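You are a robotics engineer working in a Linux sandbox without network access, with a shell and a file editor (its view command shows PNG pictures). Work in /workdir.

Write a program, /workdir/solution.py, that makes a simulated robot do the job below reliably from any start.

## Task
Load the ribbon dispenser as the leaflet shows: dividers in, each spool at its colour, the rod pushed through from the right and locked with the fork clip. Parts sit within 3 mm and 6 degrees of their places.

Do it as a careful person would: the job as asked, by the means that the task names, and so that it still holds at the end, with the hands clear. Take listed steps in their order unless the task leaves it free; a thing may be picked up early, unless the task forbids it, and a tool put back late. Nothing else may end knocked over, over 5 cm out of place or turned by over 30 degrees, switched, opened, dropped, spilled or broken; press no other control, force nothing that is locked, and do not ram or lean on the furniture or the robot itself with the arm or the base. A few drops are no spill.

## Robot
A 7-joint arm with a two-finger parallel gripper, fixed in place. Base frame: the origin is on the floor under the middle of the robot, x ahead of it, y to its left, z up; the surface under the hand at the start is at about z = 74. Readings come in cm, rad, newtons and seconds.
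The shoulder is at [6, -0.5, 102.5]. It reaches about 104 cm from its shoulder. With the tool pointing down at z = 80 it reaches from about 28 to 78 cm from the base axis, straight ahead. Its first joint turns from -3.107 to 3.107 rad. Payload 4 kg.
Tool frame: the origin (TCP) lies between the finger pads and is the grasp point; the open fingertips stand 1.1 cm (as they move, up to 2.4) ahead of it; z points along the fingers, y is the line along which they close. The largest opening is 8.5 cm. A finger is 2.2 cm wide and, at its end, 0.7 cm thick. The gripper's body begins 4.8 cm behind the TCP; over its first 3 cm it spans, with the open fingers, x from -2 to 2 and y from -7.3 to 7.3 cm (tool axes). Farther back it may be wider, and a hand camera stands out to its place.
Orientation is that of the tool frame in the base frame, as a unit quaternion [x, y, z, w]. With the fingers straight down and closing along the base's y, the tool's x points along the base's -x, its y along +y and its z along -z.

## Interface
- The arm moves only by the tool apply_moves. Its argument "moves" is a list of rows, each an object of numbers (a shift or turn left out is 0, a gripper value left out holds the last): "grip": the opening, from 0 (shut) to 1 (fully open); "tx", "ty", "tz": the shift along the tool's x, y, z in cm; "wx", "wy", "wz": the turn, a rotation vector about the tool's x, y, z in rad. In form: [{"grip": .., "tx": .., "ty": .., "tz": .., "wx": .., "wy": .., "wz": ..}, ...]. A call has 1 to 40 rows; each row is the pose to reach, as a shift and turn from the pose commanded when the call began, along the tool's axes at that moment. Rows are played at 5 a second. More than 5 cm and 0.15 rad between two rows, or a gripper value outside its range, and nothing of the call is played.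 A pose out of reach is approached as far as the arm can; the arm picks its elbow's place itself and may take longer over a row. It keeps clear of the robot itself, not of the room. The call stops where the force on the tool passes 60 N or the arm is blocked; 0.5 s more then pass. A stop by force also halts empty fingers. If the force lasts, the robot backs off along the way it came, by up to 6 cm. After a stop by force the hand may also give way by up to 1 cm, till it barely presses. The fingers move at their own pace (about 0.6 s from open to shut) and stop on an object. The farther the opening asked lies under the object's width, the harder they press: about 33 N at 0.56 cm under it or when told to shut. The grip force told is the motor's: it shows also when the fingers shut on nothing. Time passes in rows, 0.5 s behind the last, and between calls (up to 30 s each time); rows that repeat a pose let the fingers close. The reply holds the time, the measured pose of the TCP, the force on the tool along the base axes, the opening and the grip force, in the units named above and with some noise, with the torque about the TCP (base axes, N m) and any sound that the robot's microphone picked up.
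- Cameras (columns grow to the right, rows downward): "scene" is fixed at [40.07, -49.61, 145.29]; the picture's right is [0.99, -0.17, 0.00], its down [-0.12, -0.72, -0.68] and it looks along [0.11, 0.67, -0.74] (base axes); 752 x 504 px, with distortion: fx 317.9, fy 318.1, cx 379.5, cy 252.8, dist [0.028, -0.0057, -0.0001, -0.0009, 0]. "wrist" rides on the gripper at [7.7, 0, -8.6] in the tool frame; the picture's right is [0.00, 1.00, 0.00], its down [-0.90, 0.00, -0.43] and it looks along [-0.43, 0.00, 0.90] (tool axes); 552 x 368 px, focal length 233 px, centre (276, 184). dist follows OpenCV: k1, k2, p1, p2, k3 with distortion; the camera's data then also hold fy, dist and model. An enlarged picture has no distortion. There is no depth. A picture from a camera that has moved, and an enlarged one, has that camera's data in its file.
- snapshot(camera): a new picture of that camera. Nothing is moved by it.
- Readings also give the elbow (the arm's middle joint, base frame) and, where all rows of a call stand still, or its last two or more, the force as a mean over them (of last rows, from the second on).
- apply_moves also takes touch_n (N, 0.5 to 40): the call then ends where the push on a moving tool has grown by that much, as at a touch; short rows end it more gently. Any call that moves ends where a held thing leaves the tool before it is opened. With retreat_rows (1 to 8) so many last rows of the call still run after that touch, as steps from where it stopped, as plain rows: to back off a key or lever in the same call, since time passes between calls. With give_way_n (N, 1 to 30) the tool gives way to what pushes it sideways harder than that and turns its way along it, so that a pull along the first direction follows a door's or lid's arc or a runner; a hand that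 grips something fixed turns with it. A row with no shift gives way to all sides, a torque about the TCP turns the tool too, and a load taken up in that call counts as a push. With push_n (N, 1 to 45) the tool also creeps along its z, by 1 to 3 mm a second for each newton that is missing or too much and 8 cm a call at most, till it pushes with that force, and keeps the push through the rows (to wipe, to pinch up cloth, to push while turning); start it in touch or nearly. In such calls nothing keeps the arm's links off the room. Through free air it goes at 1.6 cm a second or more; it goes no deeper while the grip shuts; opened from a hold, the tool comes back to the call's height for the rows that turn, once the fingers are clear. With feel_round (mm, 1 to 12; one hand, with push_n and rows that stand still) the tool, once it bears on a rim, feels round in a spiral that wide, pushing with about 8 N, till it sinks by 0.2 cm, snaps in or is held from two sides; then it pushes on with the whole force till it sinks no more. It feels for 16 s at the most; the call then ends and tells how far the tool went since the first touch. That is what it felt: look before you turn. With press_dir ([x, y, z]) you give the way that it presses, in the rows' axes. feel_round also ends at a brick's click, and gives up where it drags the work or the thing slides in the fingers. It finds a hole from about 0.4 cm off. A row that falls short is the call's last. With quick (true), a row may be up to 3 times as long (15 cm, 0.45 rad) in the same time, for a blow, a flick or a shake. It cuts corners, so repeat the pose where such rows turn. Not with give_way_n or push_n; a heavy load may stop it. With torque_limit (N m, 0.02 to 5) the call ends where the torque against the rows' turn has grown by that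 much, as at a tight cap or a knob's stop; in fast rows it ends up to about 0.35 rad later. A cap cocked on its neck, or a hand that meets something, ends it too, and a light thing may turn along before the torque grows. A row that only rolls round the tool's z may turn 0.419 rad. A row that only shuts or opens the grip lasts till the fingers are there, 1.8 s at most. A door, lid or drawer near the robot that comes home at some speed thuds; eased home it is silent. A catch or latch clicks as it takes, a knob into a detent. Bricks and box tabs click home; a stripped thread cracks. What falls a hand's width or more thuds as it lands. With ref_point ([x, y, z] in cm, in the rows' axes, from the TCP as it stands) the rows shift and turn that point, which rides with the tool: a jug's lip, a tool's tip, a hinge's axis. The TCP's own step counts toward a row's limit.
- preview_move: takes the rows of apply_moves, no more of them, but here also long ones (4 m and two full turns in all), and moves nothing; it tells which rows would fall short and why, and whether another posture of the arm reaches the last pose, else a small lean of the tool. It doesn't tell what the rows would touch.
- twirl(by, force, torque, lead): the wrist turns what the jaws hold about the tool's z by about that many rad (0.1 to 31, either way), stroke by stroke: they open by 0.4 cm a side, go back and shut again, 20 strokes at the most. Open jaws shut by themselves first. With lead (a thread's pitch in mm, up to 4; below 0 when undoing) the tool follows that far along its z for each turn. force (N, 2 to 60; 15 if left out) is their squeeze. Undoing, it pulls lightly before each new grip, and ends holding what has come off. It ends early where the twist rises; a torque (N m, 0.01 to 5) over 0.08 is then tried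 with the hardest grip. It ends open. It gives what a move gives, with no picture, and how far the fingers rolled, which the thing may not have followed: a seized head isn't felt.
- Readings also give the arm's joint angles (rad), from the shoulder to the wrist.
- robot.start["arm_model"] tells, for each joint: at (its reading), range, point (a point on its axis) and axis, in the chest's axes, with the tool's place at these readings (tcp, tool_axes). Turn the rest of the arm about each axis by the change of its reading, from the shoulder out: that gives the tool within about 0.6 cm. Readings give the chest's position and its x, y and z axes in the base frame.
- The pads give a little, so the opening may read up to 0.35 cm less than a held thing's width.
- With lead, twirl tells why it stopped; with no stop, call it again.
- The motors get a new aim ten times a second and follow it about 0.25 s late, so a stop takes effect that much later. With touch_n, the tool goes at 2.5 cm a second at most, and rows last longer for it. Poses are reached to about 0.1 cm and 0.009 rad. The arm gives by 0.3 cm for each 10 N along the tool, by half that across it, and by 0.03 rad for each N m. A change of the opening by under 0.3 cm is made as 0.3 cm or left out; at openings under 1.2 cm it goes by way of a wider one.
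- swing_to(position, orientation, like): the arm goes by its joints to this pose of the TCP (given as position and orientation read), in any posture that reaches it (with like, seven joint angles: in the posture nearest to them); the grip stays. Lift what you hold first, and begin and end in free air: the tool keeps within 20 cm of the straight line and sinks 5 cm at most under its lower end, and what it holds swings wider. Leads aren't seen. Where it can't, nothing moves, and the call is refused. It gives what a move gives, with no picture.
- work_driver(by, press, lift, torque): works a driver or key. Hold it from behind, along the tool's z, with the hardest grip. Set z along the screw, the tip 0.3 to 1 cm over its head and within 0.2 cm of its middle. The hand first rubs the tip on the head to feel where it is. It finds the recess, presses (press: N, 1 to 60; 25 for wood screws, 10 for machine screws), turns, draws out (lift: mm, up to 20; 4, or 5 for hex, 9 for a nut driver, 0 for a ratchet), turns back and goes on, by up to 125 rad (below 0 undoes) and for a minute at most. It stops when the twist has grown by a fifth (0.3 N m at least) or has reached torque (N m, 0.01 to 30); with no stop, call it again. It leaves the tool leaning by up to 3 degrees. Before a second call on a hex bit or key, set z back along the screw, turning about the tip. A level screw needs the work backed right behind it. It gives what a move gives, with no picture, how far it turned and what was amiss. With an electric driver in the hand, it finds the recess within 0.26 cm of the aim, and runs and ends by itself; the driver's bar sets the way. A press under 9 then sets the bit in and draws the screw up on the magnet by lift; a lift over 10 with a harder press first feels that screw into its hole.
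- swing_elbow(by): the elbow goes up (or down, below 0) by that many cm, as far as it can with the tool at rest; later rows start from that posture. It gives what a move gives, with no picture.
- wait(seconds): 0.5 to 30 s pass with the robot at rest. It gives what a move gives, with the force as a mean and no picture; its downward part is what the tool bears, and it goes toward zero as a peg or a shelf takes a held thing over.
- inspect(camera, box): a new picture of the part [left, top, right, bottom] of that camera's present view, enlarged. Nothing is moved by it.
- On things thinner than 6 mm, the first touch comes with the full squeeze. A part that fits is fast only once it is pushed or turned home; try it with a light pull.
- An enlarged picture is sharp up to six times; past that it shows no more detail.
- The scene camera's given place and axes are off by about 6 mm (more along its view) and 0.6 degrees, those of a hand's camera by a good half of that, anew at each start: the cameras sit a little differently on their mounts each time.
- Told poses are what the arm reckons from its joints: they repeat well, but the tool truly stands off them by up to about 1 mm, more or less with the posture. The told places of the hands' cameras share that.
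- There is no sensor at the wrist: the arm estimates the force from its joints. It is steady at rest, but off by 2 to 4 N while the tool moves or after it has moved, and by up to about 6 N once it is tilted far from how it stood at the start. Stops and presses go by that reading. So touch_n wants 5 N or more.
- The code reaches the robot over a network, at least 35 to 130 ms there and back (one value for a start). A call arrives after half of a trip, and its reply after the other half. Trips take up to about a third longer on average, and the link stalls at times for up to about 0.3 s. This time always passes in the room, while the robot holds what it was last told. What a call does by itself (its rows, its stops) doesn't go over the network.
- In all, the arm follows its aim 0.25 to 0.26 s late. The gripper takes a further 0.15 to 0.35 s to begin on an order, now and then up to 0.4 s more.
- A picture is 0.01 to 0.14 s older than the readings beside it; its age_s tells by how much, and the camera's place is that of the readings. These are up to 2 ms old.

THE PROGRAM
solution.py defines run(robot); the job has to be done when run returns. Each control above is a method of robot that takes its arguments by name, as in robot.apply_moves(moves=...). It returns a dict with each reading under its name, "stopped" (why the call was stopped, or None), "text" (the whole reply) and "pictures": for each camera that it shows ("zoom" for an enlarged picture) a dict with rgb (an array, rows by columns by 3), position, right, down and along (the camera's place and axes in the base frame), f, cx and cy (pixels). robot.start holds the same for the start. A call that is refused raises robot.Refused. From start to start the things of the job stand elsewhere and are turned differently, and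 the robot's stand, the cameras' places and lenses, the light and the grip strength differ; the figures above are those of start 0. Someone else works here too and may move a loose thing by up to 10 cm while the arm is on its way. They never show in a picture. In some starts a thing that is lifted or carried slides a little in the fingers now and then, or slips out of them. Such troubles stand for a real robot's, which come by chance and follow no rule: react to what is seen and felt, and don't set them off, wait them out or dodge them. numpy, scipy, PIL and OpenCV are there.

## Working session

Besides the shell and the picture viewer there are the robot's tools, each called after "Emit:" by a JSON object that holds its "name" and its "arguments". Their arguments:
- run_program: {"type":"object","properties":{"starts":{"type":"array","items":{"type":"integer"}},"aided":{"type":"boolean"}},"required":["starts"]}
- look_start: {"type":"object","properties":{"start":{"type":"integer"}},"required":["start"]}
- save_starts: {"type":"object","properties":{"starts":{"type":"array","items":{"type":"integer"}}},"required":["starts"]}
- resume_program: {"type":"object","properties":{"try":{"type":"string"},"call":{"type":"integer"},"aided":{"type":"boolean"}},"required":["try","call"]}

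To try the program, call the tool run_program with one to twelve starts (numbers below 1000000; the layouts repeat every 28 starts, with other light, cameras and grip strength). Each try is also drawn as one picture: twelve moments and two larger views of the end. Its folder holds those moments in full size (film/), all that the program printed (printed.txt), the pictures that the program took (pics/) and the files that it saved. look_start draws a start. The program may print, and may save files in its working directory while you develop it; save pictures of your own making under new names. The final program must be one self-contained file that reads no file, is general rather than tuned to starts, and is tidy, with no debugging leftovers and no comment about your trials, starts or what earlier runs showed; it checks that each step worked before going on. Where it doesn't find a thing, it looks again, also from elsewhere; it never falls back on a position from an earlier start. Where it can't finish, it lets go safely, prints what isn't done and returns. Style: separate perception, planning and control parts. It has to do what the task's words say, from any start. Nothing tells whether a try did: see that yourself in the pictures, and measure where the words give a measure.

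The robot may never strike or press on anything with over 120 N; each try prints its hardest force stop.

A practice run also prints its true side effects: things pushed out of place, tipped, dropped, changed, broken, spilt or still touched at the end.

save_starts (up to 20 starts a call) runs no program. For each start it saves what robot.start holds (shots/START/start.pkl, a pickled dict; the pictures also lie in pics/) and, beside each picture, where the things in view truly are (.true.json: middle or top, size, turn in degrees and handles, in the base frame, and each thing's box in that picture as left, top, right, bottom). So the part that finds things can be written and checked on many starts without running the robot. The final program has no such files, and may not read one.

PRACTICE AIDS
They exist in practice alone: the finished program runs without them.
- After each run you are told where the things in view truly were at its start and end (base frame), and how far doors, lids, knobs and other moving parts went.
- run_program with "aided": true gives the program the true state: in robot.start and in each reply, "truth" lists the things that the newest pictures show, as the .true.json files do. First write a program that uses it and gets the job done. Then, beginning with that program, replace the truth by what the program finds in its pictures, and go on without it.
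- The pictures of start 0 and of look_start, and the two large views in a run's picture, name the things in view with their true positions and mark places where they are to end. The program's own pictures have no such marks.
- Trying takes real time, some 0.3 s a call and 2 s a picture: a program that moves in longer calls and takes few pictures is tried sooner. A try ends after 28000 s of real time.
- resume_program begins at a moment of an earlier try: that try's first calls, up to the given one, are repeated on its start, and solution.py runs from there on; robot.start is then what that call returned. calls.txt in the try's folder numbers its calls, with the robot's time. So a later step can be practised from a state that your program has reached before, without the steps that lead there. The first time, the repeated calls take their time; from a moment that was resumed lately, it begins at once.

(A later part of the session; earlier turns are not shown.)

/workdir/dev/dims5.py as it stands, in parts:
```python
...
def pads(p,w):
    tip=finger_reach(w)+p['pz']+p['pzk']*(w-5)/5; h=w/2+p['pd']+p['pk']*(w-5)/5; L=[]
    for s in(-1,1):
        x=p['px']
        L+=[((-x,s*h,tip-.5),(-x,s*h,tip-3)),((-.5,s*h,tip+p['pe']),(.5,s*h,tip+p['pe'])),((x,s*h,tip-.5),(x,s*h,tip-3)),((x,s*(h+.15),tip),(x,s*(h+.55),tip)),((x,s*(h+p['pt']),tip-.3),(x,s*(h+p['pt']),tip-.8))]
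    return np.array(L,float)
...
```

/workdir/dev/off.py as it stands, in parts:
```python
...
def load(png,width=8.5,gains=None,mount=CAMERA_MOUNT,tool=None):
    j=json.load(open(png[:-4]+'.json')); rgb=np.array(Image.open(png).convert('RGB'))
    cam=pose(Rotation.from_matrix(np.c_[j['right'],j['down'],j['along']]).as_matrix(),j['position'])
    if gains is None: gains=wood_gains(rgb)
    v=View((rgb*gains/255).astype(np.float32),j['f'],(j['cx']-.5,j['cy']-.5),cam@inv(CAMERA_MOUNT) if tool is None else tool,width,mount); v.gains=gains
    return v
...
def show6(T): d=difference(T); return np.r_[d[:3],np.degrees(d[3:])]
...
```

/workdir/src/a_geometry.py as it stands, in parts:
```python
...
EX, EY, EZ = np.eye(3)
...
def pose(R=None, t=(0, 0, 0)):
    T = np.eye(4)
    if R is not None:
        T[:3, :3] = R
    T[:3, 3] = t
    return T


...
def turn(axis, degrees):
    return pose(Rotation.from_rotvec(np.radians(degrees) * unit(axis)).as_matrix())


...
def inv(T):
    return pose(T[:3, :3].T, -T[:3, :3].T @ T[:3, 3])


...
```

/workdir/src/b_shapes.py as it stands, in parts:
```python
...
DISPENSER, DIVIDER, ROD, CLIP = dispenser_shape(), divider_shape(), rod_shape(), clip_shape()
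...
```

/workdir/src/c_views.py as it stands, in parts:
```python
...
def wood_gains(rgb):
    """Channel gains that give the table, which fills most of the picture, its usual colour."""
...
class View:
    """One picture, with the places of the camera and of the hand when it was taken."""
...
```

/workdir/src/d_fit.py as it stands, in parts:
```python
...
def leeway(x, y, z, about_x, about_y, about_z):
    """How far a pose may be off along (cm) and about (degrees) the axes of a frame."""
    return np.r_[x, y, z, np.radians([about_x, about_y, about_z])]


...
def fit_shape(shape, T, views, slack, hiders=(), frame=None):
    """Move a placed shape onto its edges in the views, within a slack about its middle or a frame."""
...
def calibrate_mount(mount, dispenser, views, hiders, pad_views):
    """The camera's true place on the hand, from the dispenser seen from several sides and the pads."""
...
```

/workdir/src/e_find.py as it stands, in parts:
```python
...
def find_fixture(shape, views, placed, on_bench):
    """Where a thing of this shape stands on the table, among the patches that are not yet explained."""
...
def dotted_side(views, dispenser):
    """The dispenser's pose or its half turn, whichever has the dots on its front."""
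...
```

View /workdir/start0/pics/000_scene.png

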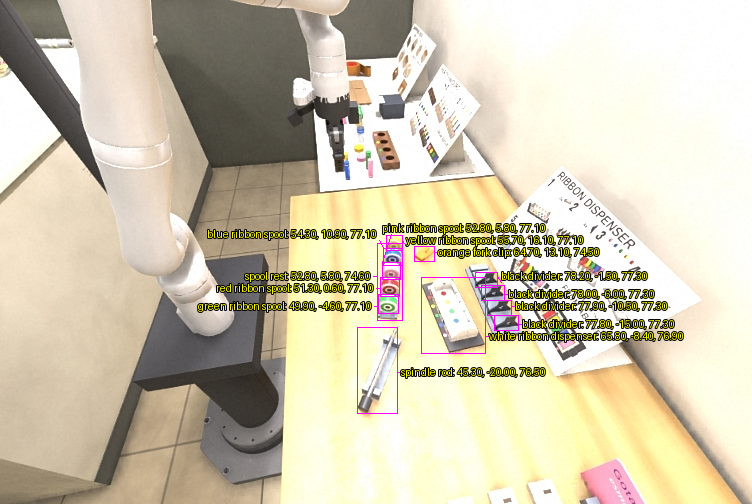

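```bash
cd /workdir; ls runs/003_start1/pics runs/004_start1/pics runs/005_start1/pics runs/007_start12/pics runs/011_start1/pics | grep png | tr '\n' ' '; cat dev/x4.py dev/x3.py; cat runs/011_start1/printed.txt
```

```text
000_scene.png 000_wrist.png 000_scene.png 000_wrist.png 002_wrist.png 003_zoom.png 004_zoom.png 005_zoom.png 006_zoom.png 008_wrist.png 009_zoom.png 012_wrist.png 013_zoom.png 000_scene.png 000_wrist.png 005_wrist.png 006_zoom.png 007_zoom.png 009_wrist.png 010_zoom.png 013_wrist.png 014_zoom.png 019_wrist.png 020_zoom.png 025_wrist.png 026_zoom.png 031_wrist.png 032_zoom.png 037_wrist.png 038_zoom.png 039_zoom.png 040_zoom.png 047_wrist.png 048_zoom.png 053_wrist.png 054_zoom.png 059_wrist.png 060_zoom.png 067_wrist.png 068_zoom.png 069_zoom.png 070_zoom.png 075_wrist.png 076_zoom.png 077_zoom.png 082_wrist.png 083_zoom.png 000_scene.png 000_wrist.png 004_wrist.png 006_zoom.png 008_zoom.png 011_zoom.png 013_zoom.png 015_zoom.png 021_zoom.png 023_zoom.png 025_zoom.png 031_zoom.png 036_zoom.png 038_zoom.png 040_zoom.png 189_zoom.png 193_zoom.png 196_zoom.png 198_zoom.png 201_zoom.png 204_zoom.png 207_zoom.png def run(robot):
    a=A2(robot); D=shift(61.6,-5.9,74)@turn(EZ,-4)@shift(0,-0.26,0)
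    P=shift(67.7,13.4,74.47)@turn(EZ,-95)@turn(EX,85)@shift(0,0,1.6)
    al=45
    R=turn(EZ,-5)@turn(EY,-al)@HAND_DOWN
    head=place(P,[0,0,0.8]); tip=finger_reach(2.94)
    corner=np.array([head[0],head[1],74.12])
    T=pose(R[:3,:3],corner-R[:3,:3]@[-0.95,0,tip-0.15])
    G=inv(P)@T; print(np.round(G,2))
    a.go(up(T,12),grip=4.5); a.go(up(T,5),hold=2);a.zoom(P[:3,3],2.5); a.go(T,step=2,tag='at',touch_n=8)
    a.grip(0,'shut'); a.go(up(T,12),step=2,hold=3,tag='lift'); a.zoom(place(a.T,[1,0,3]),2.0)
    S=lambda h: D@shift(0,7.92,FLOOR_Z+CLIP_BLADE+h)@G
    a.go(S(10),S(5),hold=3,tag='pre'); a.zoom(place(D,[0,8,6]),1.6)
    a.go(S(3.2),hold=2);a.zoom(place(D,[0,8,6]),2)
    for b in (2.2,1.6,1.2,0.8,0.4,0,-0.4):
        a.go(S(b),step=0.3,hold=0,touch_n=12,tag='in%g'%b); print('   M',a.o['moment'],np.round(place(inv(D),place(rd(a.o)@inv(G),[0,0,-CLIP_BLADE])),2))
        if a.o['stopped']: break
    a.zoom(place(D,[0,8,5]),2)
    a.grip(4.5); a.go(a.T@shift(0,0,-4),hold=2);a.zoom(place(D,[0,8,5]),2.5); a.go(up(a.T,6))
    a.go(D@shift(-4,0,13)@turn(EY,-25)@HAND_DOWN,grip=8.5)
    a.zoom(D[:3,3],1.5)
def run(robot):
    a=A2(robot); D=shift(61.6,-5.9,74)@turn(EZ,-4)@shift(0,-0.26,0)
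    P=shift(44.5,-21.1,76.45)@turn(EZ,-10)@shift(0,-7.5,0)
    G=shift(0,-1.5,-0.4)@turn(EX,18)@turn(EZ,-90)@HAND_DOWN@shift(0,0,-2.38)
    a.go(up(P@G,12),grip=4); a.go(up(P@G,5),hold=2);a.zoom(P[:3,3],1.5); a.go(P@G,step=2,tag='at')
    a.grip(0,'shut'); a.go(up(P@G,8),step=2,hold=3,tag='lift'); a.zoom(place(P,[0,10,8]),2.0); a.zoom(place(P,[0,16,8]),6.0)
    S=lambda back: D@shift(0,-WALL_OUT-back,HOLE_Z)@G
    a.go(up(S(19.5),6),S(19.5),hold=3,tag='pre'); a.zoom(place(D,[0,-9,4]),2.0);a.zoom(place(D,[0,-9,4]),6.0)
    for b in (15,12,9,6,3,1.5,0.6,-0.3):
        a.go(S(b),step=0.5,hold=0,touch_n=12,tag='in%g'%b); print('   M',a.o['moment'],np.round(place(inv(D),place(rd(a.o)@inv(G),[0,0,0])),2))
        if a.o['stopped']: break
    a.zoom(place(a.T,[0,0,3.5]),1.3)
    a.grip(4); a.go(up(a.T,9))
    a.go(D@shift(-4,0,13)@turn(EY,-25)@HAND_DOWN,grip=8.5)
    a.zoom(D[:3,3],1.5)
[[-0.    1.   -0.   -0.  ]
 [ 0.77  0.   -0.64  1.58]
 [-0.64 -0.   -0.77  1.83]
 [ 0.    0.    0.    1.  ]]
at 239.9 err [-0.06 -0.03  0.  ] [-0.1  0.1  0.2] F [1.2, 3.7, 1.3] w 4.49 0.0  []
shut 241.5 err [-0.04 -0.01  0.1 ] [-0.1 -0.2  0.2] F [1.3, 5.3, 2.9] w 3.0 23.0  []
lift 243.9 err [-0.04 -0.02 -0.05] [-0.1  0.   0.1] F [1.5, 2.5, -1.2] w 3.0 23.6  []
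pre 248.7 err [-0.05 -0.05 -0.06] [ 0.1 -0.1  0.2] F [2.4, -0.9, 1.1] w 3.0 22.4  []
in2.2 251.6 err [ 0.14 -0.07  1.39] [-0.8 -0.6  0. ] F [-0.1, -0.1, 23.2] w 3.0 22.8  []
   M [-0.34, 0.55, -0.24] [0.22 7.77 5.07]
in1.6 252.8 err [ 0.26 -0.    1.34] [-0.4 -0.6  0.1] F [2.3, 0.3, 0.3] w 3.0 22.6 stopped in row 2: the force on the tool changed by []
   M [-0.01, 0.47, -0.2] [0.33 7.9  4.4 ]
```

```bash
cd /workdir; python3 mont.py pics/m1.png 3 n 1 runs/004_start1/pics/00[3-6]_zoom.png runs/004_start1/pics/009_zoom.png runs/007_start12/pics/004_wrist.png; cat mont.py
```

```text
import sys,cv2,numpy as np
def mont(files,out,cols=2,rot=False,scale=1.0):
    ims=[cv2.imread(f) if isinstance(f,str) else f for f in files]
    if rot: ims=[cv2.rotate(i,cv2.ROTATE_180) for i in ims]
    h=max(i.shape[0] for i in ims); w=max(i.shape[1] for i in ims)
    ims=[cv2.copyMakeBorder(i,0,h-i.shape[0],0,w-i.shape[1],cv2.BORDER_CONSTANT) for i in ims]
    while len(ims)%cols: ims.append(np.zeros_like(ims[0]))
    m=np.vstack([np.hstack(ims[i:i+cols]) for i in range(0,len(ims),cols)])
    if scale!=1: m=cv2.resize(m,None,fx=scale,fy=scale,interpolation=cv2.INTER_CUBIC if scale>1 else cv2.INTER_AREA)
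    cv2.imwrite(out,m)
if __name__=='__main__':
    a=sys.argv
    mont(a[5:],a[1],int(a[2]),a[3]=='r',float(a[4]))
```

View /workdir/pics/m1.png

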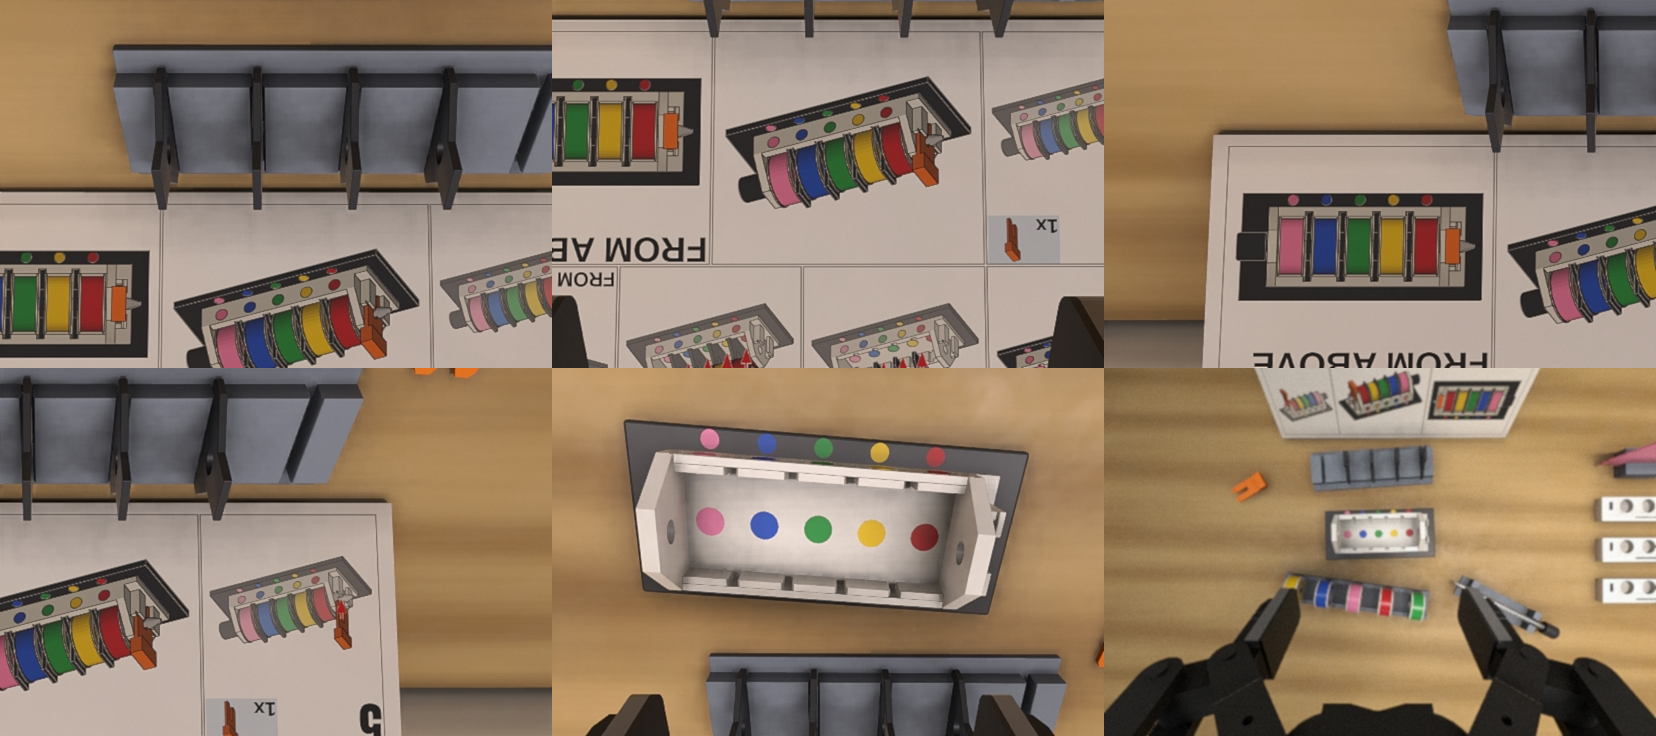

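```bash
cd /workdir; python3 - <<'E'
import pickle
s=pickle.load(open('shots/3/start.pkl','rb'))
print({k:v for k,v in s.items() if k not in('pictures','arm_model','text')})
print({k:v for k,v in s['pictures']['wrist'].items() if k!='rgb'})
E
ls runs/009_start1/pics runs/010_start1/pics | grep png | tr '\n' ' '; cat dev/x2.py; cat runs/012_start2/calls.txt | head -20
```

```text
{'stopped': None, 'time': 0.0, 'position': [45.99, -0.83, 101.87], 'orientation': [0.0, 1.0, 0.0, 0.001], 'force': [0.0, 0.0, 0.0], 'moment': [0.0, 0.0, 0.0], 'width': 8.52, 'gripper_force': 0.0, 'joint angles': [2.183, -0.752, 1.499, 1.689, 0.752, 1.531, 2.396], 'elbow': [23.21, -22.5, 133.63], 'chest position': [0.01, 0.01, 102.47], 'chest axes': [[1.0, 0.0, 0.0], [0.0, 1.0, 0.0], [0.0, 0.0, 1.0]]}
{'position': array([ 38.2 ,  -0.73, 110.41]), 'right': array([-1.e-04,  1.e+00, -6.e-04]), 'down': array([9.022e-01, 4.000e-04, 4.312e-01]), 'along': array([ 4.312e-01, -4.000e-04, -9.022e-01]), 'f': 233.2, 'cx': 276.0, 'cy': 184.0, 'age_s': 0.095}
000_scene.png 000_wrist.png 061_zoom.png 075_zoom.png 082_zoom.png 095_zoom.png 102_zoom.png 115_zoom.png 122_zoom.png 135_zoom.png 142_zoom.png 152_zoom.png 158_zoom.png 162_zoom.png 166_zoom.png 167_zoom.png 169_zoom.png 170_zoom.png 180_zoom.png 185_zoom.png def run(robot):
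    a=A2(robot); T=truth(robot.start); D=disp_frame(T)@shift(0,-0.02,0)
    a.swing(shift(57,-5,100)@turn(EY,-20)@HAND_DOWN,[0,0.7,0,1.3,0,1.0,0])
    G=shift(0,0,3.8)@turn(EY,-20)@HAND_DOWN@shift(0,0,-2.4)
    for i,t in enumerate(T['black divider']):
        P=shift(*t['centre'][:2],74+REST_FLOOR)@turn(EZ,t['yaw']+90)
        a.go(up(P@G,5),grip=1.6); a.go(P@G,step=2)
        a.grip(0); a.go(up(P@G,7),step=2)
        S=D@shift(0,SLOT_Y[i],FLOOR_Z)
        a.go(up(S@G,6),up(S@G,2.2),hold=2); exact(a,up(S@G,2.2),tag='ex')
        a.go(up(a.T,-2.5),step=0.3,hold=0,touch_n=6)
        print(' left',np.round((rd(a.o)-S@G)[:3,3],2))
        a.grip(1.6); a.go(up(a.T,7))
    G=shift(0,0,1.6)@turn(EZ,90)@HAND_DOWN
    for i,c in enumerate(COLOURS):
        t=T[c+' ribbon spool'][0]
        P=shift(*t['centre'])@turn(EZ,t['yaw']+180)
        a.go(up(P@G,12),grip=7); a.go(up(P@G,5));a.zoom(P[:3,3],2.2); a.go(P@G,step=2); exact(a,P@G)
        a.grip(0,'shut'); a.go(up(P@G,10),step=2)
        S=D@shift(0,BAY_Y[i],3.92)
        a.go(up(S@G,8),up(S@G,5.8),hold=2); exact(a,up(S@G,5.8),tag='ex'); a.zoom(place(a.T,[0,0,3.5]),2.0)
        a.go(up(a.T,-6.2),step=0.4,hold=0,touch_n=6)
        print(' left',np.round((rd(a.o)-S@G)[:3,3],2))
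        a.grip(6); a.go(up(a.T,9))
    a.go(D@shift(-4,0,13)@turn(EY,-25)@HAND_DOWN,grip=8.5)
    a.zoom(D[:3,3],1.5)
1 0.1 s snapshot
2 1.1 s apply_moves
3 9.2 s swing_to
4 9.3 s snapshot
5 11.9 s apply_moves
6 12.0 s snapshot
7 13.4 s apply_moves
8 15.0 s apply_moves
9 15.1 s snapshot
10 17.1 s apply_moves
11 17.1 s snapshot
12 18.9 s apply_moves
13 19.0 s snapshot
14 20.0 s apply_moves
15 23.8 s apply_moves
16 25.4 s apply_moves
17 26.6 s apply_moves
18 28.6 s apply_moves
19 28.7 s snapshot
20 30.3 s apply_moves
```

```bash
cd /workdir; python3 mont.py pics/m1.png 3 n 1 runs/012_start2/pics/01[35]_wrist.png runs/009_start1/pics/075_zoom.png runs/009_start1/pics/152_zoom.png runs/010_start1/pics/16[26]_zoom.png  runs/011_start1/pics/19[368]_zoom.png
```

```text
(no output)
```

View /workdir/pics/m1.png

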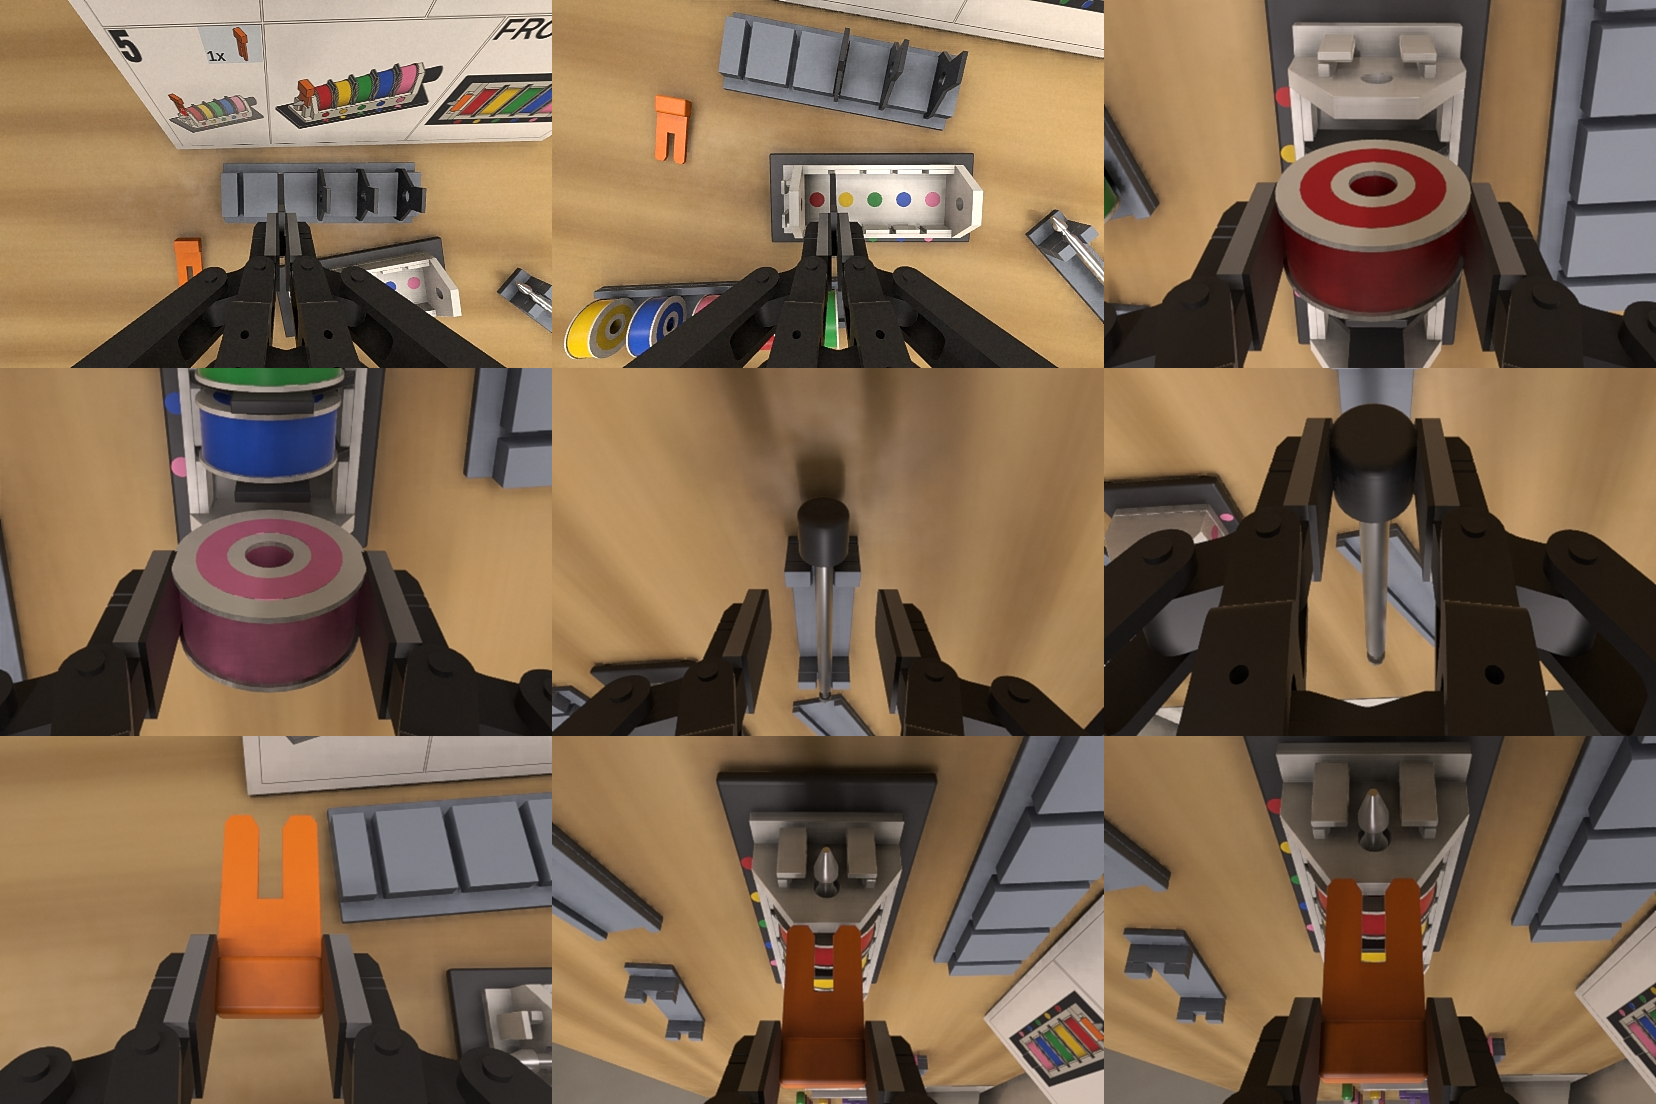

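```bash
cd /workdir; cat > dev/p5.py <<'E'
exec(open('/workdir/dev/off.py').read())
for s in (2,4,7):
    log=pickle.load(open(f'runs/012_start{s}/log.pkl','rb'))
    fs=sorted(glob.glob(f'runs/012_start{s}/pics/*.png'))[2:]
    D=[]
    for l,f in zip(log,fs):
        if 'wrist' not in f: continue
        j=json.load(open(f[:-4]+'.json')); cam=pose(Rotation.from_matrix(np.c_[j['right'],j['down'],j['along']]).as_matrix(),j['position'])
        T=cam@inv(CAMERA_MOUNT)
        D.append(np.r_[(T-l['tool'])[:3,3],show6(inv(l['tool'])@T)[3:],show6(T@inv(l['tool']))[3:]])
    D=np.array(D); print(s,len(D)); print(np.round(D.mean(0),3).tolist()); print(np.round(D.std(0),3).tolist()); print(np.round(np.abs(D-D.mean(0)).max(0),3).tolist())
E
python3 dev/p5.py
```

```text
2 42
[-0.124, 0.056, -0.066, 0.044, 0.003, -0.044, -0.0, 0.136, 0.041]
[0.021, 0.018, 0.026, 0.1, 0.122, 0.046, 0.068, 0.064, 0.041]
[0.062, 0.045, 0.128, 0.188, 0.296, 0.129, 0.128, 0.157, 0.105]
4 41
[0.014, -0.098, -0.044, -0.001, 0.024, 0.04, 0.02, 0.028, -0.041]
[0.017, 0.018, 0.019, 0.05, 0.056, 0.057, 0.056, 0.039, 0.059]
[0.034, 0.042, 0.061, 0.094, 0.114, 0.11, 0.132, 0.074, 0.109]
7 42
[0.126, 0.047, -0.075, -0.039, 0.017, -0.042, -0.072, -0.024, 0.031]
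[0.017, 0.018, 0.02, 0.07, 0.072, 0.044, 0.061, 0.051, 0.051]
[0.038, 0.043, 0.062, 0.155, 0.156, 0.099, 0.15, 0.114, 0.11]
```

```bash
cd /workdir; cat dev/e4.py; cat dev/p4.py; tail -5 runs/012_start2/printed.txt; head -c 1500 runs/012_start2/pics/007_wrist.json
```

```text
import pickle
def run(robot):
    a=Arm(robot); T=truth(robot.start); t=T['white ribbon dispenser'][0]
    yaw=(t['yaw']+90+90)%180-90
    D=np.array([*t['centre'][:2],74]); Q=Rz(yaw); data=[]
    W=lambda x,y,z: D+Q@np.array([x,y,z])
    def keep(o,tag): data.append(dict(tag=tag,pic=list(o['pictures'].values())[0],o={k:a.o[k] for k in('position','orientation','width','joint angles')},keys=list(o)))
    a.show=lambda *x:None
    def look(yw,tilt,dist,zs=(1.8,),tg=(0,0,2)):
        R=Q@Rz(yw)@Ry(tilt)@DOWN; c=W(*tg)-dist*(R@CAM_R[:,2]); a.go(c-R@CAM_P,R,hold=2)
        for z in zs: keep(a.zoom(W(*tg),z),'disp')
    a.go([a.p[0],a.p[1],max(a.p[2],100)]); p,R=cam_pose([57,D[1],118],[57,D[1],74],[-1,0,0]); a.swing(p,R)
    keep(robot.snapshot(camera='wrist'),'over')
    look(180,25.5,20); look(180,0,21); look(100,0,21); look(90,25.5,20);look(90,-35,19,(3,),(0,-7,3))
    a.go(a.p+[0,0,8]);look(180,0,24,()); look(260,0,21); look(270,25.5,20); look(270,-35,19,(3,),(0,7,3))
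    a.go(a.p+[0,0,8]);look(180,0,24,()); look(180,55,21,(1.8,))
    a.go([50,D[1],100],Rz(180)@DOWN); a.go([42,D[1]-5,100],hold=2)
    for g in (1,0.6,0.3):
        a.go(a.p,grip=g,hold=5); keep(robot.inspect(camera='wrist',box=[276-120,180,276+120,340]),'pad')
    pickle.dump(dict(data=data,truth=robot.start['truth']),open('data.pkl','wb')); print(data[0]['keys'])
exec(open('/workdir/dev/off.py').read())
s=pickle.load(open('shots/1/start.pkl','rb'))
sys.path.insert(0,'dev'); from kin import Kin
K=Kin(s)
for T in (shift(60,10,80)@HAND_DOWN,shift(75,-10,80)@turn(EY,-20)@HAND_DOWN,shift(60,-30,80)@turn(EX,18)@turn(EZ,-90)@HAND_DOWN,shift(60,10,82)@turn(EX,-45)@turn(EZ,90)@HAND_DOWN):
    q=posture(T); p,R,_,_=K.fk(q); print(q,show6(inv(T)@pose(R,p)),strain(T),lean_and_twist(T))
print(np.round(grasps_of('rod')[0].tool,2)); print(np.round(slanted_pinch(0.8,0.5,-45,2.94),2));print(np.round(slanted_pinch(0.8,0.5,45,2.94),2))
div1 lift 33.2 stopped in row 5: the held thing left the tool; the commanded pose is now the measured one w 0.0 []
rod [ 0.69 -9.81 12.25]
{"position": [81.42, 2.03, 97.3], "right": [-0.0175, -0.9998, -0.0025], "down": [-0.9951, 0.0172, 0.0977], "along": [-0.0976, 0.0041, -0.9953], "f": 233.2, "cx": 276.0, "cy": 184.0, "age_s": 0.028}
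```

```bash
cd /workdir; cat > dev/p6.py <<'E'
exec(open('/workdir/dev/off.py').read())
for s in (0,1,12):
    d=pickle.load(open(f'runs/007_start{s}/data.pkl','rb')); data=d['data']; g=wood_gains(data[0]['pic']['rgb'])
    def V(e,mount=CAMERA_MOUNT):
        p=e['pic']; T=pose(Rotation.from_quat(e['o']['orientation']).as_matrix(),e['o']['position'])
        return View((p['rgb']*g/255).astype(np.float32),p['f'],(p['cx']-.5,p['cy']-.5),T,e['o']['width'],mount)
    disp=[V(e) for e in data if e['tag']=='disp']; pads=[V(e) for e in data if e['tag']=='pad']
    D=find_fixture(DISPENSER,[V(data[0])],[],lambda p:30<p[0]<84 and abs(p[1])<50).pose
    use=[disp[k] for k in (0,2,5)]
    fits=[fit_shape(DISPENSER,T,use,ON_TABLE) for T in (D,D@turn(EZ,180))]
    print(s,[round(f.quality,2) for f in fits])
    D=dotted_side(use,max(fits,key=lambda f:f.edges).pose); D=fit_shape(DISPENSER,D,use,ON_TABLE).pose
    for name,pv in (('nopad',[]),('pad0',pads[:1]),('pads',pads[:2]),('all',pads)):
        t0=time.time()
        M,D2=calibrate_mount(CAMERA_MOUNT,D,disp if name=='all' else use,[],pv)
        for v in disp: v.camera=v.tool@M
        R=[fit_shape(DISPENSER,D2,[v],leeway(.4,.4,.1,0,0,2)) for v in disp]
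        E=np.array([show6(inv(D2)@f.pose) for f in R])
        print(name,show6(inv(CAMERA_MOUNT)@M),'D',show6(D2)[[0,1,2,5]],'rms',np.sqrt((E**2).mean(0))[[0,1,2,5]],'e',np.round(np.mean([f.edges for f in R]),2),'%.1fs'%(time.time()-t0))
    print(E[:,[0,1,2,5]].T)
E
python3 dev/p6.py
```

```text
0 [0.4, 0.34]
nopad [0.   0.21 0.15 0.18 0.31 0.01] D [65.88 -8.64 73.94  3.54] rms [0.02 0.04 0.02 0.04] e 0.74 0.7s
pad0 [ 0.03  0.25  0.11  0.26  0.23 -0.02] D [65.87 -8.64 73.97  3.55] rms [0.02 0.03 0.02 0.06] e 0.74 0.7s
pads [ 0.03  0.25  0.11  0.26  0.23 -0.  ] D [65.87 -8.64 73.98  3.54] rms [0.02 0.03 0.02 0.06] e 0.74 0.7s
all [0.02 0.24 0.09 0.17 0.3  0.01] D [65.87 -8.65 74.    3.53] rms [0.01 0.02 0.02 0.04] e 0.74 1.2s
[[-0.02 -0.   -0.01 -0.    0.01  0.03 -0.01  0.    0.02]
 [ 0.01  0.01 -0.01 -0.    0.03 -0.01 -0.02 -0.03  0.02]
 [-0.01  0.02  0.01  0.   -0.03  0.03  0.02 -0.02  0.01]
 [ 0.04  0.04 -0.    0.02 -0.05 -0.03 -0.06  0.04  0.05]]
1 [0.27, 0.23]
nopad [ 0.13  0.04  0.09 -0.01  0.14 -0.07] D [61.63 -6.23 74.08 -3.96] rms [0.03 0.03 0.03 0.04] e 0.78 0.7s
pad0 [ 0.15  0.01  0.12 -0.07  0.11 -0.11] D [61.63 -6.23 74.06 -3.94] rms [0.03 0.03 0.03 0.05] e 0.77 0.7s
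pads [ 0.15  0.    0.13 -0.08  0.1  -0.09] D [61.63 -6.23 74.06 -3.96] rms [0.03 0.03 0.03 0.05] e 0.77 0.7s
all [ 0.2   0.01  0.13 -0.03 -0.03  0.19] D [61.64 -6.23 74.01 -4.26] rms [0.02 0.03 0.03 0.05] e 0.78 1.1s
[[ 0.01 -0.   -0.02  0.06 -0.01 -0.01 -0.02  0.02 -0.01]
 [ 0.01 -0.02 -0.02  0.    0.03 -0.01 -0.    0.04  0.06]
 [ 0.02  0.02  0.04  0.04 -0.03  0.03 -0.04  0.02  0.03]
 [ 0.07 -0.1  -0.05  0.01  0.03 -0.01 -0.   -0.01  0.05]]
12 [0.41, 0.38]
nopad [ 0.05  0.1  -0.07 -0.03 -0.05  0.02] D [  60.38  -14.16   73.99 -178.57] rms [0.01 0.02 0.02 0.07] e 0.73 0.6s
pad0 [ 0.09  0.14 -0.09  0.07 -0.16  0.02] D [  60.38  -14.16   74.01 -178.6 ] rms [0.01 0.01 0.02 0.07] e 0.73 0.6s
pads [ 0.1   0.14 -0.09  0.07 -0.17  0.06] D [  60.38  -14.16   74.01 -178.64] rms [0.01 0.01 0.02 0.07] e 0.73 0.7s
all [ 0.07  0.14 -0.09  0.06 -0.08 -0.  ] D [  60.38  -14.16   74.01 -178.59] rms [0.01 0.01 0.01 0.05] e 0.73 1.2s
[[ 0.    0.02  0.   -0.    0.   -0.01 -0.    0.01 -0.  ]
 [ 0.01 -0.01 -0.02 -0.01 -0.01 -0.01  0.01  0.02  0.01]
 [ 0.   -0.01  0.01  0.01 -0.01  0.02 -0.   -0.01  0.03]
 [ 0.06 -0.03  0.    0.04  0.02  0.03 -0.05 -0.08 -0.07]]
```

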